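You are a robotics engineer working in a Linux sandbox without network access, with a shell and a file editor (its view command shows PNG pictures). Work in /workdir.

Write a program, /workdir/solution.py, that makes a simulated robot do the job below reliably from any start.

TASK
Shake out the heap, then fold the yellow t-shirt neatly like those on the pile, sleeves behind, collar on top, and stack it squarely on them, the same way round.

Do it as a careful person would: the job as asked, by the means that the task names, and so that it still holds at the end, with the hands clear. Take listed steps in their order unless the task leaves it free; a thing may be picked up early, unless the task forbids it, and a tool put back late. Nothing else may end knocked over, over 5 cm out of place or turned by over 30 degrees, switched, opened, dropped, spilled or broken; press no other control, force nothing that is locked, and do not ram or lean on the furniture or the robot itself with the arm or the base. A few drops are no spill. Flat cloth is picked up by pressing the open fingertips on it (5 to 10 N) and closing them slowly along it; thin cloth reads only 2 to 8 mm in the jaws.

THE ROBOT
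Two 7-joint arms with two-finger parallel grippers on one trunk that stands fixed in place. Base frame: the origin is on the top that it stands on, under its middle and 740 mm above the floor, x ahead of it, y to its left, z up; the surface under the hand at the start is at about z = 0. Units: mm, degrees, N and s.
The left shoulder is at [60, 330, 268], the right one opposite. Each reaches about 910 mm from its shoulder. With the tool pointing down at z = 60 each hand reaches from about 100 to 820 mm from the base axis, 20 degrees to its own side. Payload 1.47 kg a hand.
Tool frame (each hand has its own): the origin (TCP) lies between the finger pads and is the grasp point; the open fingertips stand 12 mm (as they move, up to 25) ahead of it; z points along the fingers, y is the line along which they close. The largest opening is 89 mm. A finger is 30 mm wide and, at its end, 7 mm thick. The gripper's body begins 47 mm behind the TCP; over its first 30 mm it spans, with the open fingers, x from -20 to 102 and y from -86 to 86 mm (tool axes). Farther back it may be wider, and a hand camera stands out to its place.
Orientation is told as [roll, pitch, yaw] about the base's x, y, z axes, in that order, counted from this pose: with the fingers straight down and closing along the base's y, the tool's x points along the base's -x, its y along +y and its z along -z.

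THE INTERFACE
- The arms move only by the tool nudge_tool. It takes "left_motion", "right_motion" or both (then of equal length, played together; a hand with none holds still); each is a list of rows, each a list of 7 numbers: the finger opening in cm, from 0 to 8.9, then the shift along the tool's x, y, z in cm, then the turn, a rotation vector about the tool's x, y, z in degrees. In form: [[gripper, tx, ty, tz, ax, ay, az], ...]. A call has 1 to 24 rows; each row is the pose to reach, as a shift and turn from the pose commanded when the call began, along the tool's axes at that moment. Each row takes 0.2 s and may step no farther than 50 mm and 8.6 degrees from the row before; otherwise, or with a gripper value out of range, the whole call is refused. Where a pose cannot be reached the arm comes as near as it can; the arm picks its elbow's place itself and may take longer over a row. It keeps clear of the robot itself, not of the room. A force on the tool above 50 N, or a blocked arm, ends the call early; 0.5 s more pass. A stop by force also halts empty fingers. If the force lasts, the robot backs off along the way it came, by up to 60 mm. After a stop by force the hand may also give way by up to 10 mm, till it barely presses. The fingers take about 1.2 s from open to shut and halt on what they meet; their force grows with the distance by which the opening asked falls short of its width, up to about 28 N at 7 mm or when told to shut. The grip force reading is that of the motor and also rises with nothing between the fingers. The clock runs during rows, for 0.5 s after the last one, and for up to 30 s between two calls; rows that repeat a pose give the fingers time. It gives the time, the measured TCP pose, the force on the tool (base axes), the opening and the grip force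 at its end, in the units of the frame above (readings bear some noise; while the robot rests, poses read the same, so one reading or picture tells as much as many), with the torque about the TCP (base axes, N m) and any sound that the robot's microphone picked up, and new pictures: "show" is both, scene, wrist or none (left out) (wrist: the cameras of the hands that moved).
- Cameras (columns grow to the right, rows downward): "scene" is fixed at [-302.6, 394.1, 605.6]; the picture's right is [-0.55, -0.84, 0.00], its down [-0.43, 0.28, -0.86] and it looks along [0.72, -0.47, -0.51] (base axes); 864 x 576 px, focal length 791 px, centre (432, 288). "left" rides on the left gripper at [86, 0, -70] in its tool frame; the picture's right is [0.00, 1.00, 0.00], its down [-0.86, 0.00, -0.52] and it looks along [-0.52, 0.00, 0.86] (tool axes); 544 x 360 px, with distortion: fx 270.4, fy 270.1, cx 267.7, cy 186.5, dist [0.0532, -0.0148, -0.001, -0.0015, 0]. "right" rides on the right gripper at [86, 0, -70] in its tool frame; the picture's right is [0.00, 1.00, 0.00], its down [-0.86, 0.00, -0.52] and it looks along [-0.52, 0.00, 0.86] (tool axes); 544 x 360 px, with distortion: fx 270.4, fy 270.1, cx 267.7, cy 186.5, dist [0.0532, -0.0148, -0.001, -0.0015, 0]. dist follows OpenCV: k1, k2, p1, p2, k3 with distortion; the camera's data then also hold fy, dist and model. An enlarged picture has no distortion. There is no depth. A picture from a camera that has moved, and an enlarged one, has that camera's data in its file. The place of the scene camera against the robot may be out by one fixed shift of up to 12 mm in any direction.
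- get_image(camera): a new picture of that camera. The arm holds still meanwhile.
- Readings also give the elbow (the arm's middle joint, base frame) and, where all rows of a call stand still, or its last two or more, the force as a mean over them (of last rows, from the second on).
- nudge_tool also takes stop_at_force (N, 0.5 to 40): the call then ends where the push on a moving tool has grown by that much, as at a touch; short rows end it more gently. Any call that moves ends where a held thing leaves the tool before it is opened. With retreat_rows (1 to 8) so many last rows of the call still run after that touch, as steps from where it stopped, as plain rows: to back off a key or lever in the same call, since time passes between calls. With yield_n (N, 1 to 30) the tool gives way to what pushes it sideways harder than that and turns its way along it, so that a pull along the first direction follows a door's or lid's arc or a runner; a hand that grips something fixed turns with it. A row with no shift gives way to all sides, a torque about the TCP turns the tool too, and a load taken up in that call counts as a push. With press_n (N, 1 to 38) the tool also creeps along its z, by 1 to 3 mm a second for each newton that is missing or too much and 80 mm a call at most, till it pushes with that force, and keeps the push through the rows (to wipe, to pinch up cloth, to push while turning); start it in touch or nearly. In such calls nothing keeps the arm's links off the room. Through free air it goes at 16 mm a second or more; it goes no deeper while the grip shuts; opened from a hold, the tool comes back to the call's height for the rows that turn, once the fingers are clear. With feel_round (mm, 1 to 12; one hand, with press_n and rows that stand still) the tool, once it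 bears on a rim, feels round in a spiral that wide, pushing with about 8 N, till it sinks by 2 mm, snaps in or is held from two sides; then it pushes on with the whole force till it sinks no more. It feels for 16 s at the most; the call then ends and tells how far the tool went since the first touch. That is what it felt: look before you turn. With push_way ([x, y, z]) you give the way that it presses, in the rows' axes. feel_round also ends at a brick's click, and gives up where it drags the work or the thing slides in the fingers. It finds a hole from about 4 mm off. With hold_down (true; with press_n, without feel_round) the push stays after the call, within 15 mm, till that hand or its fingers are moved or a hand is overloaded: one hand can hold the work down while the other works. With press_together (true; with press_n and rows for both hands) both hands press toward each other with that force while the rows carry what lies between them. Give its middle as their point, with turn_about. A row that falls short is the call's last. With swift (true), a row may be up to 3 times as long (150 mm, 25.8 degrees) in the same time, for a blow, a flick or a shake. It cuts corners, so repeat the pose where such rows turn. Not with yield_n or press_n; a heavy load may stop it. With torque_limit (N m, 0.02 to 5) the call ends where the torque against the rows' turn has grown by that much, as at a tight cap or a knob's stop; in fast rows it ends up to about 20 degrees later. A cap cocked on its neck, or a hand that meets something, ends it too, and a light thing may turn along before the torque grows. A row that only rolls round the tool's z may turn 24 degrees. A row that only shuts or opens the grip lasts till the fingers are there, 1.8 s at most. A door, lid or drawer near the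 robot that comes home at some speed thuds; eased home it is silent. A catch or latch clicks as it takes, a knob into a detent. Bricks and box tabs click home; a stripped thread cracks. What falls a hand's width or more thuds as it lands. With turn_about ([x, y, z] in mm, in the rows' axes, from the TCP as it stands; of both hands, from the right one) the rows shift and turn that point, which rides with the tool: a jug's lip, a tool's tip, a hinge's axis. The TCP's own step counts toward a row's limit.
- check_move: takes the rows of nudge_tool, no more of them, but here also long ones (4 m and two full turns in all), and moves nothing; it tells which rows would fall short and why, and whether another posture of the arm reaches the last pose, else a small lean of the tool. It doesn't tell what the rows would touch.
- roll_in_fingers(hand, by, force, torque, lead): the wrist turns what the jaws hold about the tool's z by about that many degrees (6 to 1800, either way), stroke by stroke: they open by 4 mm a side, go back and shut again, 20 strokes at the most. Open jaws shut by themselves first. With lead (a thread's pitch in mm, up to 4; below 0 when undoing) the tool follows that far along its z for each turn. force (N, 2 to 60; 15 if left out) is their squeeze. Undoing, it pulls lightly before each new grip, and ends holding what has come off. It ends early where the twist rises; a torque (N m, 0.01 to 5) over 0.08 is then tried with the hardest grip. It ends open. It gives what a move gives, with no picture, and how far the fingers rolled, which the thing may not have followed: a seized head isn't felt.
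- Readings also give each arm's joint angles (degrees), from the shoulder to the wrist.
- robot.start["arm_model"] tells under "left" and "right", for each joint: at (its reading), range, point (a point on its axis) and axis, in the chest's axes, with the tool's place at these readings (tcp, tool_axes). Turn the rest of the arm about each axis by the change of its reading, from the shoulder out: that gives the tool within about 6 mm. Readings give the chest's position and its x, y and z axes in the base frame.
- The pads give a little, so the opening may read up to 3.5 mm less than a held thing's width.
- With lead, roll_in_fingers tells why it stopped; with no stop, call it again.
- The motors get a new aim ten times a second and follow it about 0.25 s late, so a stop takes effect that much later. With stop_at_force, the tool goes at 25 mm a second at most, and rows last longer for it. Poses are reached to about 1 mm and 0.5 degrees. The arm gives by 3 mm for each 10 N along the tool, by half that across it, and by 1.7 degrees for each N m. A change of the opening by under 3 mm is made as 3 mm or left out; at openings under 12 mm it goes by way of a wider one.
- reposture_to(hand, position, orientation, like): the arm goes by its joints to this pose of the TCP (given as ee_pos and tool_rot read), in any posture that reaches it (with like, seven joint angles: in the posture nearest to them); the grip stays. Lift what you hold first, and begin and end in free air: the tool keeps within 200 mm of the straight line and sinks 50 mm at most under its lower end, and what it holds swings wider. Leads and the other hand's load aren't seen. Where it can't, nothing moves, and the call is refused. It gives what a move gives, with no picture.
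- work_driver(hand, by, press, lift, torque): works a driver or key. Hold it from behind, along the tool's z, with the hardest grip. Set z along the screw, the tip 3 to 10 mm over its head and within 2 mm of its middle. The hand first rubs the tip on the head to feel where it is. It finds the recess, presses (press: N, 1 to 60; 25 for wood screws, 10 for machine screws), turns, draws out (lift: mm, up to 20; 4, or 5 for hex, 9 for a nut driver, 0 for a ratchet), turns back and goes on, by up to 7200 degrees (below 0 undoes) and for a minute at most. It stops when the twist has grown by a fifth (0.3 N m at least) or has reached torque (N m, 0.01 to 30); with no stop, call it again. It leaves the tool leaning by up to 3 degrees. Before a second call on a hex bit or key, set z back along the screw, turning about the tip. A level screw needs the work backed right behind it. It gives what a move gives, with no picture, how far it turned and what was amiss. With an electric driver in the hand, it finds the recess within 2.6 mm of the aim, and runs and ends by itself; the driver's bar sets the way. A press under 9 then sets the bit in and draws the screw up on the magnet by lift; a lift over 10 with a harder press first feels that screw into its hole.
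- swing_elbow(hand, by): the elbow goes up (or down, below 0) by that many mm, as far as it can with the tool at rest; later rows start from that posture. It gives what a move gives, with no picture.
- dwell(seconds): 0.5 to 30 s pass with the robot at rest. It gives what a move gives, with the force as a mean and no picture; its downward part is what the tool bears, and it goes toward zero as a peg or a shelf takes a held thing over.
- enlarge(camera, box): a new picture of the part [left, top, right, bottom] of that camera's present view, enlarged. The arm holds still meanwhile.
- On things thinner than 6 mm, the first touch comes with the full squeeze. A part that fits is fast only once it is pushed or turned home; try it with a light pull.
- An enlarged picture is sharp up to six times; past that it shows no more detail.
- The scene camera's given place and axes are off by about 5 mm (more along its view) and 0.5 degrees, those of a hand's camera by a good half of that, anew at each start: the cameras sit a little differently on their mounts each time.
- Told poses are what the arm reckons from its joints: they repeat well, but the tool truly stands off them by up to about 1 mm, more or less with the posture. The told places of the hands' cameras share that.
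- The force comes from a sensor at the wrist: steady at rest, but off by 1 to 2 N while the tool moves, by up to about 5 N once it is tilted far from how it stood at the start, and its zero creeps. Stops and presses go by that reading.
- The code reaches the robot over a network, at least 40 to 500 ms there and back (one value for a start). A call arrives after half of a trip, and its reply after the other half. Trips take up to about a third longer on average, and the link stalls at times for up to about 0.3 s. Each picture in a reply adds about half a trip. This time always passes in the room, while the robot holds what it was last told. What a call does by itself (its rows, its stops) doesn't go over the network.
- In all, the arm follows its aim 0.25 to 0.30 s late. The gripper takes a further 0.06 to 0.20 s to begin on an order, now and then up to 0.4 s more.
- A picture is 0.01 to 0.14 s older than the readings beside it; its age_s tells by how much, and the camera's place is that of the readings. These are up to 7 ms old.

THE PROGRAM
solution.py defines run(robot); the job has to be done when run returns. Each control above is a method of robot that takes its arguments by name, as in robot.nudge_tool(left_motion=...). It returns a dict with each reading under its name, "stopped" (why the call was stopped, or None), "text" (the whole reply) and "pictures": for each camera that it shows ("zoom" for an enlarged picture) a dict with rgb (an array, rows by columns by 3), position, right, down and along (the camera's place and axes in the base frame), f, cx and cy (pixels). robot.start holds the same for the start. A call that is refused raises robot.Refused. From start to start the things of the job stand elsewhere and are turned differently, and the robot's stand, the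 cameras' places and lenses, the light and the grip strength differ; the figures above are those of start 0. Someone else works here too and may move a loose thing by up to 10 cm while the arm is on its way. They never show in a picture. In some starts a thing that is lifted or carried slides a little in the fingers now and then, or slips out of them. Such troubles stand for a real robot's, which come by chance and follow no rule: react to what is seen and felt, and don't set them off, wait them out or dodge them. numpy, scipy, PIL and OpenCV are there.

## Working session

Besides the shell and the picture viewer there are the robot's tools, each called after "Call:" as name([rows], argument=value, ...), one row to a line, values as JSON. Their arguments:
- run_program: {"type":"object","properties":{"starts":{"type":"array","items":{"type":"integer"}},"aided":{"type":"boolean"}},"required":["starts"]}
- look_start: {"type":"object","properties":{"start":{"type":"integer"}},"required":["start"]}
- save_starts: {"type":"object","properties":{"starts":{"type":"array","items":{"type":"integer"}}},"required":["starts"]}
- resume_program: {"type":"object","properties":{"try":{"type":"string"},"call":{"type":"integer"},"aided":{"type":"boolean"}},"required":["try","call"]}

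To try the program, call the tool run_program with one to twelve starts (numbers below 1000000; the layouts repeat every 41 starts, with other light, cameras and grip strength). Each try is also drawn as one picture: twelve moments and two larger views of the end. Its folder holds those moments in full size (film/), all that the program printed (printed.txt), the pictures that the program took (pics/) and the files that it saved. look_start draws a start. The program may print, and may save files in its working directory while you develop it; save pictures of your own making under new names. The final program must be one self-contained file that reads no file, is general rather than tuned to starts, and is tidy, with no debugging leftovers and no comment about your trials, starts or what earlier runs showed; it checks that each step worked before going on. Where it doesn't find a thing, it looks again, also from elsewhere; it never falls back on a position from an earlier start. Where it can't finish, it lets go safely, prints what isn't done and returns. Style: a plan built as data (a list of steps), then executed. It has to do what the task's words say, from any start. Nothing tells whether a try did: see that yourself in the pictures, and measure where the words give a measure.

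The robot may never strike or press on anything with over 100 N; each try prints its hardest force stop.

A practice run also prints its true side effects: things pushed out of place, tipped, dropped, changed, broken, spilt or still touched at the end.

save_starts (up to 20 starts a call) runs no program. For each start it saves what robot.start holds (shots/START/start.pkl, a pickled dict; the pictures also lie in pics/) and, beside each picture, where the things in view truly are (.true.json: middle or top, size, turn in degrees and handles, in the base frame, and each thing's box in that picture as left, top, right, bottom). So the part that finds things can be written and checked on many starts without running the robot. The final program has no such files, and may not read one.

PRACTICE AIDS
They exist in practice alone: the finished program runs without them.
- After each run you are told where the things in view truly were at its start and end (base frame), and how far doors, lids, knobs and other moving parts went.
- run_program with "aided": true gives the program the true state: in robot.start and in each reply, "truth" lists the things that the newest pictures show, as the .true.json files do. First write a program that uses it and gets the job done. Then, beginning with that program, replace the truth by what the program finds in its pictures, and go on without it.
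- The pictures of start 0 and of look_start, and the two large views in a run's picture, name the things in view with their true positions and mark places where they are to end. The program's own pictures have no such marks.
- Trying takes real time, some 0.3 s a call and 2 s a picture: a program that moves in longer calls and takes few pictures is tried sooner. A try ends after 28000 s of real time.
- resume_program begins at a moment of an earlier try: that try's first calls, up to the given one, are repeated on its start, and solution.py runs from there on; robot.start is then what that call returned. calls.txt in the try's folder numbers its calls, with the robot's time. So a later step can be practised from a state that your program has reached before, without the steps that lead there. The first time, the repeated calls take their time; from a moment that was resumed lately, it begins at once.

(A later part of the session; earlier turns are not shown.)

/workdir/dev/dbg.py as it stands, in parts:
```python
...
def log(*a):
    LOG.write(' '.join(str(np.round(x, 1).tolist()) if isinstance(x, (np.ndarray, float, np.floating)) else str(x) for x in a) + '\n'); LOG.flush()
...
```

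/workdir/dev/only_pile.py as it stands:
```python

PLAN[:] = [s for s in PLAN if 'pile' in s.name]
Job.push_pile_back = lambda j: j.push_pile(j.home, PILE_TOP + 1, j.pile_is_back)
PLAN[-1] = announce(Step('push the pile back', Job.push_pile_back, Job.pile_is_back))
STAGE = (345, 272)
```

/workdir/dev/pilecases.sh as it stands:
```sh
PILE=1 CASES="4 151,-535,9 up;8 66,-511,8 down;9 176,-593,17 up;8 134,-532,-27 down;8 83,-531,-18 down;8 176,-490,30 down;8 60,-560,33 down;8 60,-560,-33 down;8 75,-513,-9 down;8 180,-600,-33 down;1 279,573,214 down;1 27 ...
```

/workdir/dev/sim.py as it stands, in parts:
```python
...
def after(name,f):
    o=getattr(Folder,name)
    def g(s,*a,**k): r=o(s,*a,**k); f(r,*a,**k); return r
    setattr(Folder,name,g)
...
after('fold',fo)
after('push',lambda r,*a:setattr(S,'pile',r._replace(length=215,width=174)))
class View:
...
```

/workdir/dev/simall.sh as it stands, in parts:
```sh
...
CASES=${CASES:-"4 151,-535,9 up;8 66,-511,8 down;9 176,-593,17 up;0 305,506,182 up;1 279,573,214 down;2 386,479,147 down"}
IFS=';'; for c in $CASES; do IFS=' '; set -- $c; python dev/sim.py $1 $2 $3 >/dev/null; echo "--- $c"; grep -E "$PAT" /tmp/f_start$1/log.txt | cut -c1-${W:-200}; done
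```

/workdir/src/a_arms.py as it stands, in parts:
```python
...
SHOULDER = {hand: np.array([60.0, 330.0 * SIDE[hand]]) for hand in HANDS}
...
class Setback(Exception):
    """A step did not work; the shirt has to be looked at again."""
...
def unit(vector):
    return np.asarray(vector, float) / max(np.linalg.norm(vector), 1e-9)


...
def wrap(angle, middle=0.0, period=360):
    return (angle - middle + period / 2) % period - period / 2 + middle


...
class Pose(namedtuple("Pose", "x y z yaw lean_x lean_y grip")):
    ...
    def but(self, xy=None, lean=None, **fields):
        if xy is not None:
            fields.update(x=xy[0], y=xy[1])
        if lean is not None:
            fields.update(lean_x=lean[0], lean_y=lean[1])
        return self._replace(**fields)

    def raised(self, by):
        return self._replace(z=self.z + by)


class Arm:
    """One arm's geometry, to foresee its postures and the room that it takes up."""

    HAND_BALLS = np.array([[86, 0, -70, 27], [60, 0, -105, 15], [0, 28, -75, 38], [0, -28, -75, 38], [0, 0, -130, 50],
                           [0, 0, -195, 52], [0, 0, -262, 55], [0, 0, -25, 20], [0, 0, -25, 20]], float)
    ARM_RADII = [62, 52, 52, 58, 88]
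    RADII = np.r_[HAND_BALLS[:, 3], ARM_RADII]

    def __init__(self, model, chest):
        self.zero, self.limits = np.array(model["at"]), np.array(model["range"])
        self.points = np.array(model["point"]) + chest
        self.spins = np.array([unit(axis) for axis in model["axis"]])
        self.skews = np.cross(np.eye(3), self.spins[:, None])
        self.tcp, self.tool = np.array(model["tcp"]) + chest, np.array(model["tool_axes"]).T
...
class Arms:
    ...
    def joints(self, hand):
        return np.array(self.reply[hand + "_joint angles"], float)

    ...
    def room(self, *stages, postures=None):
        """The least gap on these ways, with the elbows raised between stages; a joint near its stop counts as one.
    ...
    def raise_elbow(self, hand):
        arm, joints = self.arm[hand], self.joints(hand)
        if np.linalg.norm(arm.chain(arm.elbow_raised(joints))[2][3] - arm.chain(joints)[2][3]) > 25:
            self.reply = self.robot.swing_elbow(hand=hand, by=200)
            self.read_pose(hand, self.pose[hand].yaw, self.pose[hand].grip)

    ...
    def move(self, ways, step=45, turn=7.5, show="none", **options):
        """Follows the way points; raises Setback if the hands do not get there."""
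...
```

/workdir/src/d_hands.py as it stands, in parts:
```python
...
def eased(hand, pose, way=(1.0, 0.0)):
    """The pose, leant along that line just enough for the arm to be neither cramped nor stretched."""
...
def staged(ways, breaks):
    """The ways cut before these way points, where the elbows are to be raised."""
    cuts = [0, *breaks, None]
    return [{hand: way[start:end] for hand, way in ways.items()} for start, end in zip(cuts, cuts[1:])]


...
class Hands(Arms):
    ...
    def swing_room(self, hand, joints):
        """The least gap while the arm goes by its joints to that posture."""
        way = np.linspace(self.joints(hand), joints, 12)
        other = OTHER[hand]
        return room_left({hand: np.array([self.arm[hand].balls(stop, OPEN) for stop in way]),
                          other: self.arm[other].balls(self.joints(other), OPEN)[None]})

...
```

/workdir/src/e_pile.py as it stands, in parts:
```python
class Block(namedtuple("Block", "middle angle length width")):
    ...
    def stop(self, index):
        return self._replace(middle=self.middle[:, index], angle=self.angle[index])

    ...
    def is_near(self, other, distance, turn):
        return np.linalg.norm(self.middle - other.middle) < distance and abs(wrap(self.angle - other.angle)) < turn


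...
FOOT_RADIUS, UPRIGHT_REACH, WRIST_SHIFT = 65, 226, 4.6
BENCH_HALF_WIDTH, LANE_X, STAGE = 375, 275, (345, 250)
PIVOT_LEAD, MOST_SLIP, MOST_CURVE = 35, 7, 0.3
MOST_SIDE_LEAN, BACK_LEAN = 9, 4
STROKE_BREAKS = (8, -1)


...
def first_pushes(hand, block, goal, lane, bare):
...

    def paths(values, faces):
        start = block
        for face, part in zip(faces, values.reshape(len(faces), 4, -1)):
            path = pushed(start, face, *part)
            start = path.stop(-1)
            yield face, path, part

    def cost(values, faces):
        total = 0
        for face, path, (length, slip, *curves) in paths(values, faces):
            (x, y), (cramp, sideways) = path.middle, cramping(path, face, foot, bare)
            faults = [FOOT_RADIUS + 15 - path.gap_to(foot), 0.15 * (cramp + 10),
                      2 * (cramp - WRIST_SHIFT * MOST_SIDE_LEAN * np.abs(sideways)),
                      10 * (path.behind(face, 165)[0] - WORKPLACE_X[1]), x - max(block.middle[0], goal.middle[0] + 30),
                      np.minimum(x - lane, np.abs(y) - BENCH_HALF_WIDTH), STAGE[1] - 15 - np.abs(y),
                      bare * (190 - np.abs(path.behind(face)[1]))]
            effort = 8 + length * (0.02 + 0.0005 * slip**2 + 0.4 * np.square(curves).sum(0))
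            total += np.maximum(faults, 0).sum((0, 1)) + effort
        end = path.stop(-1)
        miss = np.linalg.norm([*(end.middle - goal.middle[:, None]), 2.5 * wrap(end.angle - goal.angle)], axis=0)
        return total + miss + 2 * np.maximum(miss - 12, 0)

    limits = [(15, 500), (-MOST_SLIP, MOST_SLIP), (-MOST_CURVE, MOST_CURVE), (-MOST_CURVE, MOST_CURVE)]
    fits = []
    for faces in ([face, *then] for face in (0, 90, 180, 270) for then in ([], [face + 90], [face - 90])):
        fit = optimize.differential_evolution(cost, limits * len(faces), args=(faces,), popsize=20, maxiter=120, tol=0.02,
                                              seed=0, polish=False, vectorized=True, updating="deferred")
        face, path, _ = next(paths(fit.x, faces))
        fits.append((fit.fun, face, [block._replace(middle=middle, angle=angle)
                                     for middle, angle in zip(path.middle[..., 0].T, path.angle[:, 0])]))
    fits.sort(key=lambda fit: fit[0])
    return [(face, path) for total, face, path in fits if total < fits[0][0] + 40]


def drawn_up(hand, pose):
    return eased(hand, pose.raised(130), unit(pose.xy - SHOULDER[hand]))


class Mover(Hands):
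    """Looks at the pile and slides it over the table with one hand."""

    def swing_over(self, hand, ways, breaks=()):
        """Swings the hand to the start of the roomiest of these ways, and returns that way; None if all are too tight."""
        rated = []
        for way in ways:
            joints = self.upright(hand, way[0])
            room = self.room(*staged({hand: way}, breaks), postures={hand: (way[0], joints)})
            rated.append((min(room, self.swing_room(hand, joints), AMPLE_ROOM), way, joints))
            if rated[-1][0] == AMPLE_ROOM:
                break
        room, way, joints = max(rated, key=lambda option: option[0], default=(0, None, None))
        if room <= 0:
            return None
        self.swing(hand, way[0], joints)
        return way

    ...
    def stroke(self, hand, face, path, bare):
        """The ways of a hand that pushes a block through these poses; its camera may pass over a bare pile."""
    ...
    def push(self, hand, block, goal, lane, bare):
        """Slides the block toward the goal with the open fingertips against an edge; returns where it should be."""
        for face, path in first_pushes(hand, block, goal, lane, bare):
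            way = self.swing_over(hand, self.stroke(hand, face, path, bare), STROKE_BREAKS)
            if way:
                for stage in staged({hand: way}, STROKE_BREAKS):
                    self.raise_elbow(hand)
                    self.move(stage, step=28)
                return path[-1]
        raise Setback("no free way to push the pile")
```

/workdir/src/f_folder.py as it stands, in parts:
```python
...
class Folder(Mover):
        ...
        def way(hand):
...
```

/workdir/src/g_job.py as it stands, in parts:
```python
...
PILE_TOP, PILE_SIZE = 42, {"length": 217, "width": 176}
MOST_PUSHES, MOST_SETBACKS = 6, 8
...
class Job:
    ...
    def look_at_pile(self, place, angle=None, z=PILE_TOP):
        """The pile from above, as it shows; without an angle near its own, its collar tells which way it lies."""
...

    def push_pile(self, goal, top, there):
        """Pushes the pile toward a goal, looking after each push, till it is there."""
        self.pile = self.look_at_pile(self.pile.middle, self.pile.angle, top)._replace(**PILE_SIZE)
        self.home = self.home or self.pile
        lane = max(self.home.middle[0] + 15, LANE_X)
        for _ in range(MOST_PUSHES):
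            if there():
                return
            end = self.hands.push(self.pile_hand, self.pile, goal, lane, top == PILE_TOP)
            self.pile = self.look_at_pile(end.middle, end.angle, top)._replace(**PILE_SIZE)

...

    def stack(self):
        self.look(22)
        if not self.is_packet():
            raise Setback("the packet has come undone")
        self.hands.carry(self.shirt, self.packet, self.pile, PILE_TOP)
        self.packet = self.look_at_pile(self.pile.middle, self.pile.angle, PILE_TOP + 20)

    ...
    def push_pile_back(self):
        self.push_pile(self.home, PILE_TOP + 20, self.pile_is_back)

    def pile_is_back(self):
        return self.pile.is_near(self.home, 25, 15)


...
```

Call:
run_program(starts=[4,8,11,16,17,10,23,27,28,29,7,21], aided=true)

```text
start 4: the program ran to its end; ended at 120 s after 43 calls; force stops 0; side effects: none; picture: runs/034_start4/film.png
truly, at the start (base frame, mm): yellow t-shirt middle [223.0, 8.0, 32.0], its own corners (two of the hem, then the upper outer ends) [[227.0, -71.0, 1.0], [218.0, 1.0, 1.0], [321.0, 57.0, 1.0], [146.0, -47.0, 1.0]], the middle of its top edge [245.0, 92.0, 5.0], 20% lying open
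truly, at the end (base frame, mm): yellow t-shirt middle [223.0, 8.0, 32.0], its own corners (two of the hem, then the upper outer ends) [[227.0, -71.0, 1.0], [218.0, 1.0, 1.0], [321.0, 57.0, 1.0], [146.0, -47.0, 1.0]], the middle of its top edge [245.0, 92.0, 5.0], 20% lying open; folded yellow t-shirt middle [152.0, -542.0, 31.0], turned 97.0 degrees

start 8: the program ran to its end; ended at 76 s after 36 calls; force stops 0; side effects: none; picture: runs/034_start8/film.png
truly, at the start (base frame, mm): yellow t-shirt middle [241.0, 2.0, 32.0], its own corners (two of the hem, then the upper outer ends) [[237.0, 81.0, 1.0], [246.0, 9.0, 1.0], [143.0, -47.0, 1.0], [318.0, 57.0, 1.0]], the middle of its top edge [219.0, -82.0, 5.0], 21% lying open
truly, at the end (base frame, mm): yellow t-shirt middle [241.0, 2.0, 32.0], its own corners (two of the hem, then the upper outer ends) [[237.0, 81.0, 1.0], [246.0, 9.0, 1.0], [143.0, -47.0, 1.0], [318.0, 57.0, 1.0]], the middle of its top edge [219.0, -82.0, 5.0], 21% lying open; folded yellow t-shirt middle [69.0, -522.0, 31.0], turned 97.0 degrees

start 11: the program ran to its end; ended at 69 s after 30 calls; force stops 0; side effects: none; picture: runs/034_start11/film.png
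truly, at the start (base frame, mm): yellow t-shirt middle [241.0, -48.0, 32.0], its own corners (two of the hem, then the upper outer ends) [[237.0, 31.0, 1.0], [246.0, -41.0, 1.0], [143.0, -97.0, 1.0], [318.0, 7.0, 1.0]], the middle of its top edge [219.0, -132.0, 5.0], 21% lying open
truly, at the end (base frame, mm): yellow t-shirt middle [241.0, -48.0, 32.0], its own corners (two of the hem, then the upper outer ends) [[237.0, 31.0, 1.0], [246.0, -41.0, 1.0], [143.0, -97.0, 1.0], [318.0, 7.0, 1.0]], the middle of its top edge [219.0, -132.0, 5.0], 21% lying open; folded yellow t-shirt middle [132.0, -542.0, 31.0], turned 63.0 degrees; folded yellow t-shirt middle [130.0, -542.0, 10.0], turned 62.0 degrees

start 16: the program ran to its end; ended at 90 s after 35 calls; force stops 0; side effects: none; picture: runs/034_start16/film.png
truly, at the start (base frame, mm): yellow t-shirt middle [241.0, 2.0, 32.0], its own corners (two of the hem, then the upper outer ends) [[237.0, 81.0, 1.0], [246.0, 9.0, 1.0], [143.0, -47.0, 1.0], [318.0, 57.0, 1.0]], the middle of its top edge [219.0, -82.0, 5.0], 21% lying open
truly, at the end (base frame, mm): yellow t-shirt middle [241.0, 2.0, 32.0], its own corners (two of the hem, then the upper outer ends) [[237.0, 81.0, 1.0], [246.0, 9.0, 1.0], [143.0, -47.0, 1.0], [318.0, 57.0, 1.0]], the middle of its top edge [219.0, -82.0, 5.0], 21% lying open; folded yellow t-shirt middle [82.0, -536.0, 31.0], turned 71.0 degrees; folded yellow t-shirt middle [78.0, -534.0, 10.0], turned 71.0 degrees

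start 17: the program ran to its end; ended at 105 s after 42 calls; force stops 0; side effects: none; picture: runs/034_start17/film.png
truly, at the start (base frame, mm): yellow t-shirt middle [241.0, -48.0, 32.0], its own corners (two of the hem, then the upper outer ends) [[237.0, 31.0, 1.0], [246.0, -41.0, 1.0], [143.0, -97.0, 1.0], [318.0, 7.0, 1.0]], the middle of its top edge [219.0, -132.0, 5.0], 21% lying open; folded yellow t-shirt middle [176.0, -502.0, 31.0], turned 94.0 degrees; folded yellow t-shirt middle [163.0, -509.0, 10.0], turned 91.0 degrees
truly, at the end (base frame, mm): yellow t-shirt middle [241.0, -48.0, 31.0], its own corners (two of the hem, then the upper outer ends) [[237.0, 31.0, 1.0], [246.0, -41.0, 1.0], [143.0, -97.0, 1.0], [318.0, 7.0, 1.0]], the middle of its top edge [219.0, -132.0, 5.0], 21% lying open; folded yellow t-shirt middle [174.0, -510.0, 31.0], turned 92.0 degrees; folded yellow t-shirt middle [167.0, -512.0, 10.0], turned 92.0 degrees

start 10: the program ran to its end; ended at 95 s after 36 calls; force stops 0; side effects: none; picture: runs/034_start10/film.png
truly, at the start (base frame, mm): yellow t-shirt middle [241.0, 2.0, 32.0], its own corners (two of the hem, then the upper outer ends) [[237.0, 81.0, 1.0], [246.0, 9.0, 1.0], [143.0, -47.0, 1.0], [318.0, 57.0, 1.0]], the middle of its top edge [219.0, -82.0, 5.0], 21% lying open
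truly, at the end (base frame, mm): yellow t-shirt middle [241.0, 2.0, 32.0], its own corners (two of the hem, then the upper outer ends) [[237.0, 81.0, 1.0], [246.0, 9.0, 1.0], [143.0, -47.0, 1.0], [318.0, 57.0, 1.0]], the middle of its top edge [219.0, -82.0, 5.0], 21% lying open; folded yellow t-shirt middle [132.0, -582.0, 31.0], turned 112.0 degrees

start 23: the program ran to its end; ended at 106 s after 41 calls; force stops 0; side effects: none; picture: runs/034_start23/film.png
truly, at the start (base frame, mm): yellow t-shirt middle [241.0, -48.0, 32.0], its own corners (two of the hem, then the upper outer ends) [[237.0, 31.0, 1.0], [246.0, -41.0, 1.0], [143.0, -97.0, 1.0], [318.0, 7.0, 1.0]], the middle of its top edge [219.0, -132.0, 5.0], 21% lying open
truly, at the end (base frame, mm): yellow t-shirt middle [241.0, -48.0, 32.0], its own corners (two of the hem, then the upper outer ends) [[237.0, 31.0, 1.0], [246.0, -41.0, 1.0], [143.0, -97.0, 1.0], [318.0, 7.0, 1.0]], the middle of its top edge [219.0, -132.0, 5.0], 21% lying open; folded yellow t-shirt middle [138.0, -517.0, 31.0], turned 95.0 degrees; folded yellow t-shirt middle [130.0, -521.0, 10.0], turned 95.0 degrees

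start 27: the program ran to its end; ended at 101 s after 37 calls; force stops 0; side effects: none; picture: runs/034_start27/film.png
truly, at the start (base frame, mm): yellow t-shirt middle [241.0, 2.0, 32.0], its own corners (two of the hem, then the upper outer ends) [[237.0, 81.0, 1.0], [246.0, 9.0, 1.0], [143.0, -47.0, 1.0], [318.0, 57.0, 1.0]], the middle of its top edge [219.0, -82.0, 5.0], 21% lying open
truly, at the end (base frame, mm): yellow t-shirt middle [241.0, 2.0, 32.0], its own corners (two of the hem, then the upper outer ends) [[237.0, 81.0, 1.0], [246.0, 9.0, 1.0], [143.0, -47.0, 1.0], [318.0, 57.0, 1.0]], the middle of its top edge [219.0, -82.0, 5.0], 21% lying open; folded yellow t-shirt middle [127.0, -584.0, 31.0], turned 111.0 degrees; folded yellow t-shirt middle [122.0, -585.0, 10.0], turned 110.0 degrees

start 28: the program ran to its end; ended at 114 s after 43 calls; force stops 0; side effects: none; picture: runs/034_start28/film.png
truly, at the start (base frame, mm): yellow t-shirt middle [223.0, 8.0, 32.0], its own corners (two of the hem, then the upper outer ends) [[227.0, -71.0, 1.0], [218.0, 1.0, 1.0], [321.0, 57.0, 1.0], [146.0, -47.0, 1.0]], the middle of its top edge [245.0, 92.0, 5.0], 20% lying open
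truly, at the end (base frame, mm): yellow t-shirt middle [223.0, 8.0, 32.0], its own corners (two of the hem, then the upper outer ends) [[227.0, -71.0, 1.0], [218.0, 1.0, 1.0], [321.0, 57.0, 1.0], [146.0, -47.0, 1.0]], the middle of its top edge [245.0, 92.0, 5.0], 20% lying open; folded yellow t-shirt middle [113.0, -589.0, 31.0], turned 121.0 degrees

start 29: the program ran to its end; ended at 63 s after 29 calls; force stops 0; side effects: tee pile was pushed out of place; picture: runs/034_start29/film.png
truly, at the start (base frame, mm): yellow t-shirt middle [223.0, 8.0, 32.0], its own corners (two of the hem, then the upper outer ends) [[227.0, -71.0, 1.0], [218.0, 1.0, 1.0], [321.0, 57.0, 1.0], [146.0, -47.0, 1.0]], the middle of its top edge [245.0, 92.0, 5.0], 20% lying open
truly, at the end (base frame, mm): yellow t-shirt middle [223.0, 8.0, 32.0], its own corners (two of the hem, then the upper outer ends) [[227.0, -71.0, 1.0], [218.0, 1.0, 1.0], [321.0, 57.0, 1.0], [146.0, -47.0, 1.0]], the middle of its top edge [245.0, 92.0, 5.0], 20% lying open; folded yellow t-shirt middle [196.0, -617.0, 31.0], turned 71.0 degrees; folded yellow t-shirt middle [189.0, -612.0, 10.0], turned 71.0 degrees
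push the pile back no free way to look at the pile

start 7: the program ran to its end; ended at 242 s after 94 calls; force stops 0; side effects: tee pile was pushed out of place; child tee is still touched; picture: runs/034_start7/film.png
truly, at the start (base frame, mm): yellow t-shirt middle [209.0, 48.0, 32.0], its own corners (two of the hem, then the upper outer ends) [[213.0, -31.0, 1.0], [204.0, 41.0, 1.0], [307.0, 98.0, 1.0], [132.0, -7.0, 1.0]], the middle of its top edge [231.0, 132.0, 5.0], 21% lying open; folded yellow t-shirt middle [279.0, 479.0, 31.0], turned -108.0 degrees
truly, at the end (base frame, mm): yellow t-shirt middle [122.0, 408.0, 22.0], its own corners (two of the hem, then the upper outer ends) [[158.0, 363.0, 2.0], [150.0, 392.0, 1.0], [194.0, 486.0, 7.0], [92.0, 277.0, 1.0]], the middle of its top edge [78.0, 471.0, -27.0], 20% lying open; folded yellow t-shirt middle [288.0, 341.0, 31.0], turned 126.0 degrees
check failed: push the pile near
check failed: push the pile back

start 21: the program ran to its end; ended at 85 s after 41 calls; force stops 0; side effects: none; picture: runs/034_start21/film.png
truly, at the start (base frame, mm): yellow t-shirt middle [209.0, 48.0, 32.0], its own corners (two of the hem, then the upper outer ends) [[213.0, -31.0, 1.0], [204.0, 41.0, 1.0], [307.0, 98.0, 1.0], [132.0, -7.0, 1.0]], the middle of its top edge [231.0, 132.0, 5.0], 21% lying open; folded yellow t-shirt middle [289.0, 501.0, 31.0], turned -117.0 degrees; folded yellow t-shirt middle [298.0, 505.0, 10.0], turned -120.0 degrees
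truly, at the end (base frame, mm): yellow t-shirt middle [231.0, 117.0, 20.0], its own corners (two of the hem, then the upper outer ends) [[223.0, -28.0, 2.0], [221.0, 50.0, 2.0], [270.0, 321.0, 6.0], [134.0, 4.0, 1.0]], the middle of its top edge [225.0, 195.0, 2.0], 31% lying open; folded yellow t-shirt middle [283.0, 506.0, 31.0], turned -115.0 degrees; folded yellow t-shirt middle [284.0, 507.0, 10.0], turned -116.0 degrees
```

```bash
cd /workdir; cat > dev/pilelog.sh <<'E'
for r in "$@"; do echo "--- $r"; grep -E "PUSH|PILE|piles|STOP|SHORT|PRINT|== push" $r/log.txt | sed 's/, 31.0\]/]/; s/, 10.0\]/]/; s/\.0\b//g' | awk '/piles/{p=$0;next} /^PILE/{l=substr($0,1,36) p; next} {if(l)print l; l=""; print} END{print l}' | cut -c1-130 | tail -n +3 | head -${N:-14}; done
E
bash dev/pilelog.sh runs/034_start{4,17,23,28,29,7,21}; tail -12 runs/034_start29/log.txt | cut -c1-260
```

```text
--- runs/034_start4
PILE [152.7, -537.4] 8.3 214.3 172.9    piles [([151, -535], 9), ([140, -546], 6)]
PUSH 0 [152.7, -537.4] 8.3 -> [266.8, -528.3] 7.8 r 227.3
PILE [276.3, -521.1] 10.1 218.9 172.    piles [([272, -519], 10), ([262, -531], 8)]
PUSH 180 [276.3, -521.1] 10.1 -> [227.9, -533.7] -4.2 r 360.6
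PILE [232.3, -527.6] -2.4 215.5 172.    piles [([228, -525], -3), ([224, -527], -4)]
PUSH 90 [232.3, -527.6] -2.4 -> [343.2, -271] -3.5 r 233.8
PILE [329.5, -268.4] -5.2 211.5 169.    piles [([327, -269], -6)]
===== push the pile back
PILE [328.9, -267.8] -5.1 210.5 168.    piles [([327, -269], -6)]
PUSH 270 [328.9, -267.8] -5.1 -> [226.4, -543.1] -11 r 217.2
PILE [240.8, -545.6] -9.1 215.4 170.    piles [([238, -544], -10)]
PUSH 180 [240.8, -545.6] -9.1 -> [152.6, -537.4] 8.3 r 286.5
PILE [153.8, -543.1] 7.9 213.1 170.9    piles [([152, -542], 7)]
--- runs/034_start17
PILE [173.6, -503.1] 4.1 216.1 173 e    piles [([176, -502], 4), ([163, -509], 1)]
PUSH 0 [173.6, -503.1] 4.1 -> [272.3, -500.3] 5.8 r 182.2
PILE [278.1, -488.1] 10.2 219.2 170.    piles [([278, -488], 9), ([268, -499], 7)]
PUSH 180 [278.1, -488.1] 10.2 -> [237.5, -503.5] -2.4 r 349.9
PILE [240.5, -500.4] -0.7 220.9 171.    piles [([238, -499], -1), ([233, -501], -3)]
PUSH 90 [240.5, -500.4] -0.7 -> [332.1, -264.6] -5.3 r 225.6
PILE [320.4, -265.8] -7.5 211.6 169.    piles [([321, -263], -9), ([317, -256], -9)]
===== push the pile back
PILE [320.3, -265.4] -7.8 211.2 169.    piles [([321, -263], -9), ([317, -256], -9)]
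PUSH 270 [320.3, -265.4] -7.8 -> [236, -524.7] -14.9 r 223.7
PILE [247.4, -526.3] -12.5 215.5 170    piles [([248, -525], -14), ([245, -519], -13)]
PUSH 180 [247.4, -526.3] -12.5 -> [173.5, -503.2] 4.1 r 288.2
PILE [172.1, -509.8] 3.1 212.8 171.3    piles [([174, -510], 2), ([167, -512], 2)]
--- runs/034_start23
PILE [134.9, -513.7] 6.2 216.6 174.3    piles [([135, -508], 7), ([123, -517], 4)]
PUSH 0 [134.9, -513.7] 6.2 -> [272.2, -503.9] 5.7 r 202.8
PILE [280.9, -491.1] 8 218.7 173.3 e    piles [([276, -486], 9), ([266, -496], 6)]
PUSH 180 [280.9, -491.1] 8 -> [226, -507.6] -8.5 r 348.4
PILE [233, -500.5] -6.5 221.4 172.4     piles [([227, -495], -7), ([223, -493], -7)]
PUSH 90 [233, -500.5] -6.5 -> [336.8, -271] -4.5 r 228.4
PILE [328.3, -271.8] -8.1 212.3 170.    piles [([323, -270], -9), ([320, -263], -8)]
===== push the pile back
PILE [328.2, -271.9] -8 211 170 expe    piles [([323, -270], -9), ([320, -263], -8)]
PUSH 270 [328.2, -271.9] -8 -> [229.6, -526.5] -13.5 r 216.3
PILE [245.7, -533.1] -11.2 216.1 171    piles [([244, -528], -12), ([240, -521], -12)]
PUSH 180 [245.7, -533.1] -11.2 -> [134.8, -513.8] 6.2 r 260.8
PILE [139.3, -521.1] 5.7 214.7 172 e    piles [([138, -517], 5), ([130, -521], 5)]
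--- runs/034_start28
PILE [105.8, -579.7] 32.1 215.9 173.    piles [([107, -580], 32), ([102, -585], 30)]
PUSH 0 [105.8, -579.7] 32.1 -> [244.2, -538.3] 3.3 r 223.9
PILE [246.2, -543] 10.7 218.4 173.8     piles [([246, -542], 11), ([236, -554], 8)]
PUSH 0 [246.2, -543] 10.7 -> [260.8, -539.2] 7 r 237.5
PILE [268.5, -537] 9.2 217 174.1 exp    piles [([269, -535], 9), ([259, -547], 7)]
PUSH 90 [268.5, -537] 9.2 -> [336.2, -270.3] -4.9 r 247.6
PILE [329.1, -272.1] -5.2 213 170.4     piles [([330, -269], -6), ([322, -263], -9)]
===== push the pile back
PILE [329.3, -272.4] -5.2 212.1 170.    piles [([330, -269], -6), ([322, -263], -9)]
PUSH 270 [329.3, -272.4] -5.2 -> [234.9, -561.5] -2.8 r 220
PILE [250.6, -561.2] -0.1 214.5 171.    piles [([251, -560], -1)]
PUSH 180 [250.6, -561.2] -0.1 -> [105.7, -579.7] 32.1 r 237.6
PILE [112.8, -587.1] 31.7 212.8 170.    piles [([113, -589], 31)]
--- runs/034_start29
PILE [96.6, -579.1] -13.3 217.1 173.    piles [([99, -579], -13), ([89, -578], -16)]
PUSH 0 [96.6, -579.1] -13.3 -> [169.1, -600.4] -16.1 r 236
PILE [176.6, -599.2] -14 215.2 173.4    piles [([179, -598], -14), ([169, -598], -17)]
PUSH 90 [176.6, -599.2] -14 -> [341.8, -271.7] -3.7 r 239.2
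PILE [331.5, -273.3] -4.7 213.5 169.    piles [([331, -272], -5), ([322, -266], -7)]
===== push the pile back
PILE [330.6, -273.3] -4.8 214.1 169.    piles [([331, -272], -5), ([322, -266], -7)]
PUSH 270 [330.6, -273.3] -4.8 -> [184.1, -612.9] -20.5 r 237.5
PRINT push the pile back no free way to look at the pile

--- runs/034_start7
PILE [275.6, 474.5] 161.9 217.6 174.    piles [([279, 479], 162), ([289, 481], 159)]
PUSH 180 [275.6, 474.5] 161.9 -> [294.7, 468.2] 167.7 r 200.1
PILE [292.3, 468.8] 165.9 214.9 176.    piles [([298, 472], 166), ([303, 475], 163)]
PUSH 0 [292.3, 468.8] 165.9 -> [231.1, 492.9] -175.1 r 341.5
PILE [220.5, 477.8] -173.6 219.4 175    piles [([227, 482], -173), ([235, 492], -176)]
PUSH 90 [220.5, 477.8] -173.6 -> [325.5, 258.3] -173.1 r 204.2
PILE [314.8, 253.1] -172.4 215.3 172    piles [([323, 254], -173), ([332, 261], -176)]
PUSH 0 [314.8, 253.1] -172.4 -> [299.6, 254] -170.2 r 365.5
PILE [273.3, 233.9] -114.9 259.7 179    piles [([293, 247], -168), ([301, 256], -170)]
PUSH 180 [273.3, 233.9] -114.9 -> [347.6, 329.3] -149.7 r 190.9
#37 [193s t=93.3] nudge  STOP stopped in row 4 (left hand): the held thing left the tool; the commanded pose is now the measured o
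PILE [284.9, 296.4] -124.5 416.2 138    piles [([359, 358], 168), ([359, 354], 164)]
PUSH 180 [284.9, 296.4] -124.5 -> [326.9, 346.5] -138 r 187.2
PILE [294.8, 327.5] -138.1 414.7 159    piles [([376, 377], 156), ([374, 379], 153)]
--- runs/034_start21
PILE [291.2, 503] 152.7 217 174.4 ex    piles [([289, 501], 153), ([298, 505], 150)]
PUSH 0 [291.2, 503] 152.7 -> [194.2, 555] -175.1 r 348.8
PILE [188.2, 537.4] -178.6 218.7 174    piles [([190, 534], -178), ([200, 539], 179)]
PUSH 180 [188.2, 537.4] -178.6 -> [297.5, 534.4] 173.2 r 204.4
PILE [296.2, 529.6] 174.8 214 174.8     piles [([297, 527], 175), ([301, 526], 173)]
PUSH 90 [296.2, 529.6] 174.8 -> [344.3, 272] -176.8 r 270
PILE [343.9, 269] -176.9 213.7 173.2    piles [([344, 268], -177), ([349, 272], -180)]
===== push the pile back
PILE [344.1, 268.7] -176.7 213.6 173    piles [([344, 268], -177), ([349, 272], -180)]
PUSH 270 [344.1, 268.7] -176.7 -> [305.9, 498.8] 159.8 r 222.4
PILE [317.4, 497.4] 163.7 215.5 172.    piles [([318, 496], 163), ([320, 492], 162)]
PUSH 0 [317.4, 497.4] 163.7 -> [285.8, 503.1] 154.3 r 357.7
PILE [283.4, 507.5] 156.4 215 171.9     piles [([283, 506], 155), ([284, 507], 154)]
#25 [69s t=56.8] nudge   | r [315, -354, 15] [0, -4, -113] F[0.6, 0.6, 0.3] w88.8 e66 j10,-9,-18,171,-20,20,-55
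#26 [73s t=59.7] nudge   | r [228, -497, 15] [0, -4, -111] F[0.3, -0.1, 0.1] w88.8 e17 j-16,-15,-38,175,-40,20,-84
#27 [75s t=61.4] nudge   | r [227, -496, 145] [-10, 1, -110] F[0.0, 0.1, 0.0] w88.8 e-93 j-9,-39,-33,159,-23,68,-92
    swing room -1 [-9.0, -39.0, -33.0, 159.0, -23.0, 68.0, -92.0] [-76.0, -0.0, 0.0, 88.0, 8.0, 119.0, -162.0]
    swing room -1 [-9.0, -39.0, -33.0, 159.0, -23.0, 68.0, -92.0] [-86.0, -8.0, 0.0, 98.0, 17.0, 113.0, -141.0]
    swing room -1 [-9.0, -39.0, -33.0, 159.0, -23.0, 68.0, -92.0] [-94.0, -21.0, 0.0, 112.0, 24.0, 104.0, -120.0]
    swing room -1 [-9.0, -39.0, -33.0, 159.0, -23.0, 68.0, -92.0] [-57.0, -0.0, -0.0, 88.0, -8.0, 119.0, 162.0]
    swing room -1 [-9.0, -39.0, -33.0, 159.0, -23.0, 68.0, -92.0] [-46.0, -8.0, -0.0, 98.0, -17.0, 113.0, 141.0]
PRINT push the pile back no free way to look at the pile
#28 [76s t=62.4] nudge   | l [399, 301, 401] [4, 9, 26] F[0.0, 0.1, 0.0] w88.8 e44 j53,-21,-37,103,-10,104,-138 | r [227, -496, 145] [-11, 1, -110] F[0.1, 0.1, -0.1] w88.8 e-92 j-9,-39,-33,159,-23,68,-92
#29 [77s t=63.3] nudge   | l [399, 301, 401] [4, 9, 26] F[0.1, 0.2, 0.0] w88.8 e44 j53,-21,-37,103,-10,104,-138 | r [227, -496, 161] [-13, 0, -110] F[0.5, 0.1, 0.3] w88.8 e-89 j-8,-38,-31,156,-22,73,-92
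END
```

```bash
cd /workdir; python - <<'E'
p='src/e_pile.py'; s=open(p).read()
s=s.replace('''def drawn_up(hand, pose):
    return eased(hand, pose.raised(130), unit(pose.xy - SHOULDER[hand]))
''','''def drawn_up(hand, pose):
    """A pose above this one, with the wrist leant away from the arm's foot when it is near to it, but not backward."""
    out = pose.xy - SHOULDER[hand]
    return pose.raised(140).but(lean=np.maximum(unit(out), [0, -1]) * np.clip((360 - np.linalg.norm(out)) / 5, 0, 28))
''')
s=s.replace("def swing_over(self, hand, ways, breaks=()):","def swing_over(self, hand, ways):").replace("self.room(*staged({hand: way}, breaks), postures","self.room({hand: way}, postures")
s=s.replace("STROKE_BREAKS = (8, -1)\n","")
s=s.replace('''            way = self.swing_over(hand, self.stroke(hand, face, path, bare), STROKE_BREAKS)
            if way:
                for stage in staged({hand: way}, STROKE_BREAKS):
                    self.raise_elbow(hand)
                    self.move(stage, step=28)
                return path[-1]
        raise Setback("no free way to push the pile")
''','''            way = self.swing_over(hand, self.stroke(hand, face, path, bare))
            if way:
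                self.move({hand: way[1:2]})
                self.move({hand: way[2:]}, step=28)
                return path[-1]
        return None
''').replace('''"""Slides the block toward the goal with the open fingertips against an edge; returns where it should be."""''','''"""Slides the block toward the goal with the open fingertips; returns where it should be, None if no push helps."""''')
s=s.replace("375, 275, (345, 250)","375, 275, (355, 250)").replace("goal.middle[0] + 30)","goal.middle[0] + 22)")
s=s.replace('''        end = path.stop(-1)
        miss = np.linalg.norm([*(end.middle - goal.middle[:, None]), 2.5 * wrap(end.angle - goal.angle)], axis=0)
        return total + miss + 2 * np.maximum(miss - 12, 0)
''','''        return total + miss(path.stop(-1))
''')
s=s.replace('''    def paths(values, faces):
        start = block
''','''    def miss(end):
        off = np.linalg.norm([*(end.middle.T - goal.middle).T, 2.5 * wrap(end.angle - goal.angle)], axis=0)
        return off + 2 * np.maximum(off - 12, 0)

    def paths(values, faces):
        start = block
''')
s=s.replace("if total < fits[0][0] + 40]","if total < min(fits[0][0] + 50, miss(block))]")
open(p,'w').write(s)
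p='src/d_hands.py'; s=open(p).read()
s=s.replace("way = np.linspace(self.joints(hand), joints, 12)\n","way = np.linspace(self.joints(hand), joints, 12)[1:]\n")
open(p,'w').write(s)
p='src/a_arms.py'; s=open(p).read()
s=s.replace("ARM_RADII = [62, 52, 52, 58, 88]","ARM_RADII = [62, 52, 52, 58, 96]")
open(p,'w').write(s)
p='src/g_job.py'; s=open(p).read()
a=s.index('    def push_pile('); b=s.index('    def stack(')
s=s[:a]+'''    def push_pile(self, goal, top, distance, turn):
        """Pushes the pile toward a goal, looking after each push, till it is that near to it."""
        self.pile = self.look_at_pile(self.pile.middle, self.pile.angle, top)._replace(**PILE_SIZE)
        self.home = self.home or self.pile
        lane = max(self.home.middle[0] + 15, LANE_X)
        for _ in range(MOST_PUSHES):
            if self.pile.is_near(goal, distance, turn):
                return
            end = self.hands.push(self.pile_hand, self.pile, goal, lane, top == PILE_TOP)
            if end is None:
                return
            self.pile = self.look_at_pile(end.middle, end.angle, top)._replace(**PILE_SIZE)

    def push_pile_near(self):
        self.push_pile(self.stage(), PILE_TOP, (42, 22), 7)

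    def pile_is_near(self):
        return self.pile.is_near(self.stage(), (65, 35), 13)

'''+s[b:]
s=s.replace("self.push_pile(self.home, PILE_TOP + 20, self.pile_is_back)","self.push_pile(self.home, PILE_TOP + 20, 22, 10)").replace("self.pile.is_near(self.home, 25, 15)","self.pile.is_near(self.home, 35, 20)")
open(p,'w').write(s)
p='src/e_pile.py'; s=open(p).read()
s=s.replace("np.linalg.norm(self.middle - other.middle) < distance and","np.linalg.norm((self.middle - other.middle) / distance) < 1 and")
open(p,'w').write(s)
p='dev/only_pile.py'; s=open(p).read()
s=s.replace("PILE_TOP + 1, j.pile_is_back)","PILE_TOP + 1, 22, 10)"); open(p,'w').write(s)
p='dev/sim.py'; s=open(p).read()
s=s.replace("after('push',lambda r,*a:setattr(","after('push',lambda r,*a:r and setattr("); open(p,'w').write(s)
E
sed -i 's/8 180,-600,-33 down;/8 97,-579,-13 down;1 276,474,162 down;/' dev/pilecases.sh; N=120 bash dev/pilecases.sh | cut -c1-130 | grep -v "swing room"; echo; for r in runs/032_*; do grep -o " e-[0-9]*" $r/log.txt | sort -t- -k2 -n | tail -1; done | tr '\n' ' '; python dev/stage.py 6 1.25 "side in" " 0,None" runs/032_start{0,3,6,1,2,5}
```

```text
--- 4 151,-535,9 up
PUSH 0 [150.7, -534.9] 8.8 -> [268.4, -521.8] 8.9 r 226.0
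PUSH 180 [268.4, -522.0] 9.1 -> [215.5, -538.4] -6.7 r 356.4
PUSH 90 [215.5, -538.5] -7.1 -> [353.8, -249.7] -3.4 r 230.6
PUSH 270 [353.8, -249.8] -3.5 -> [230.1, -537.5] -8.6 r 213.4
PUSH 180 [230.0, -537.5] -8.9 -> [150.6, -535.0] 8.8 r 282.5
--- 8 66,-511,8 down
PUSH 0 [66.0, -510.8] 7.8 -> [255.9, -506.5] 1.9 r 191.1
    room -23 [(0, 'right', 'rear', -23, [4, 0], [-91, -532, 21, -352, 0, 0, 67], [-119, -12, -9, 173, -6, 19, 49])]
PUSH 90 [255.8, -506.3] 2.0 -> [349.5, -247.8] -4.2 r 235.7
PUSH 270 [349.6, -248.0] -4.3 -> [197.9, -544.3] -22.7 r 214.1
PUSH 180 [197.5, -544.6] -22.5 -> [66.0, -510.7] 7.8 r 208.2
--- 9 176,-593,17 up
PUSH 0 [175.7, -593.2] 17.0 -> [233.2, -572.0] 2.4 r 252.0
PUSH 90 [233.2, -571.5] 2.6 -> [352.6, -247.9] -3.7 r 238.5
PUSH 270 [352.6, -248.2] -3.5 -> [221.2, -588.1] 4.9 r 213.6
    room 4 [(0, 'right', 'rear', 4, [18, 13], [213, -464, 97, -85, 14, -7, 69], [-2, -36, -39, 165, -26, 64, -112])]
PUSH 180 [220.5, -588.0] 4.9 -> [175.6, -593.1] 16.9 r 326.0
--- 8 134,-532,-27 down
PUSH 90 [134.0, -532.6] -26.8 -> [355.2, -250.3] -3.5 r 196.5
PUSH 270 [355.2, -250.1] -3.3 -> [181.3, -562.1] -32.9 r 229.3
PUSH 180 [181.5, -561.9] -32.8 -> [134.5, -533.5] -26.8 r 318.3
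--- 8 83,-531,-18 down
PUSH 0 [83.2, -531.0] -17.9 -> [231.4, -571.0] 0.7 r 188.3
    room -1 [(0, 'right', 'rear', -1, [4, 0], [-69, -485, 28, -378, -3, -8, 63], [-121, -21, -9, 176, -12, 33, 79])]
PUSH 90 [231.4, -571.5] 0.9 -> [353.3, -247.9] -4.0 r 237.0
PUSH 270 [353.7, -247.7] -4.3 -> [186.0, -566.1] -26.4 r 224.1
PUSH 180 [186.2, -566.6] -26.3 -> [83.2, -530.9] -17.9 r 277.2
--- 8 176,-490,30 down
PUSH 0 [176.0, -490.1] 29.9 -> [377.0, -325.8] 20.3 r 194.7
PUSH 90 [377.0, -326.2] 20.5 -> [355.1, -250.0] -3.0 r 290.6
PUSH 270 [355.0, -250.1] -2.9 -> [352.2, -340.8] 23.3 r 265.0
PUSH 180 [352.3, -340.8] 23.1 -> [175.9, -489.9] 30.0 r 243.5
--- 8 60,-560,33 down
PUSH 0 [60.0, -560.3] 33.0 -> [376.4, -334.7] 23.3 r 187.7
    room 8 [(0, 'right', 'rear', 8, [0, 0], [-73, -647, 163, -327, 0, -3, 61], [-112, -17, 0, 146, -1, 55, 36])]
PUSH 90 [376.5, -334.8] 23.1 -> [354.9, -250.1] -3.0 r 290.5
PUSH 270 [354.9, -250.1] -2.9 -> [355.1, -341.7] 23.4 r 267.3
PUSH 180 [355.1, -342.0] 23.3 -> [60.3, -560.8] 32.7 r 188.0
--- 8 60,-560,-33 down
PUSH 0 [60.0, -560.2] -32.9 -> [155.2, -623.4] -16.4 r 193.2
    room 2 [(0, 'right', 'rear', 2, [4, 0], [-74, -476, 26, -393, -4, -6, 69], [-123, -22, -12, 177, -11, 32, 89])]
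PUSH 90 [155.1, -623.7] -16.4 -> [352.1, -249.7] -3.9 r 236.1
PUSH 270 [352.1, -249.8] -3.5 -> [125.2, -613.3] -38.7 r 236.4
PUSH 180 [125.4, -613.2] -38.7 -> [59.9, -560.1] -33.0 r 314.9
--- 8 75,-513,-9 down
PUSH 0 [74.6, -513.6] -8.8 -> [253.3, -538.5] 7.5 r 196.6
    room -16 [(0, 'right', 'rear', -16, [4, 0], [-82, -492, 26, -369, -1, -7, 70], [-123, -18, -9, 175, -13, 30, 69])]
PUSH 90 [253.3, -538.5] 7.7 -> [345.8, -248.3] -5.5 r 236.3
PUSH 270 [345.8, -248.2] -5.7 -> [196.6, -565.4] -27.8 r 234.3
PUSH 180 [196.4, -565.6] -27.9 -> [74.7, -513.6] -8.8 r 244.4
--- 8 97,-579,-13 down
PUSH 0 [96.8, -579.0] -13.5 -> [168.3, -601.9] -15.8 r 235.5
PUSH 90 [168.3, -602.3] -15.6 -> [353.3, -249.9] -3.5 r 234.6
PUSH 270 [353.3, -249.7] -3.5 -> [146.8, -616.1] -30.1 r 236.0
PUSH 180 [146.8, -616.5] -30.1 -> [96.8, -579.0] -13.5 r 319.0
--- 1 276,474,162 down
PUSH 0 [276.0, 474.0] 162.1 -> [199.4, 506.3] -173.8 r 323.6
PUSH 90 [199.0, 506.0] -173.9 -> [342.8, 239.2] -173.4 r 195.3
PUSH 0 [342.8, 239.3] -173.1 -> [315.1, 237.4] -170.4 r 383.7
PUSH 270 [314.9, 237.4] -170.4 -> [290.8, 471.9] 166.1 r 210.3
--- 1 279,573,214 down
PUSH 0 [278.6, 573.0] -145.9 -> [200.3, 523.5] -144.1 r 358.4
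PUSH 90 [200.3, 523.5] -144.1 -> [354.7, 250.0] -177.0 r 245.2
PUSH 270 [354.7, 250.0] -177.0 -> [267.3, 571.0] -147.5 r 286.9
--- 1 279,480,214 down
PUSH 0 [278.6, 480.1] -145.9 -> [248.1, 452.8] -149.0 r 348.1
PUSH 90 [248.1, 452.8] -148.9 -> [354.8, 249.7] -177.0 r 237.1
PUSH 270 [354.8, 249.6] -177.0 -> [267.6, 475.8] -146.6 r 271.1
--- 1 279,480,147 down
PUSH 0 [279.2, 479.5] 146.9 -> [162.2, 547.7] -173.2 r 323.2
PUSH 180 [162.2, 547.7] -172.9 -> [253.1, 563.8] -178.3 r 203.5
PUSH 90 [253.1, 563.8] -178.5 -> [355.0, 250.1] -177.0 r 259.2
PUSH 270 [355.0, 250.0] -177.0 -> [355.2, 367.2] 148.5 r 246.6
PUSH 90 [355.2, 367.2] 148.5 -> [345.5, 345.8] 141.9 r 362.2
PUSH 0 [345.5, 345.8] 141.6 -> [252.9, 467.0] 142.1 r 296.4
PUSH 180 [252.9, 467.0] 142.2 -> [266.7, 458.8] 142.1 r 231.9
PUSH 0 [266.7, 458.8] 142.2 -> [257.1, 471.4] 146.7 r 308.8
PUSH 180 [257.1, 471.4] 146.6 -> [271.9, 464.8] 144.9 r 229.6
--- 1 390,573,214 down
PUSH 0 [390.0, 572.9] -145.9 -> [288.5, 511.1] -158.3 r 411.4
PUSH 90 [288.5, 511.1] -158.2 -> [354.9, 250.0] -177.0 r 287.1
PUSH 270 [354.9, 250.0] -177.0 -> [332.2, 558.6] -163.2 r 301.4
PUSH 180 [332.2, 558.6] -163.4 -> [390.0, 572.9] -145.9 r 247.1
PUSH 180 [332.2, 558.6] -163.4 -> [387.5, 581.7] -150.5 r 247.1
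--- 1 390,573,147 down
PUSH 90 [390.5, 572.9] 147.0 -> [355.1, 250.3] -176.9 r 288.3
PUSH 270 [355.1, 250.3] -177.0 -> [390.5, 572.8] 146.9 r 268.5

 e-109  e-98  e-96  e-97  e-54  e-59  e-93  e-100  e-54  e-90  e-99  e-92 
```

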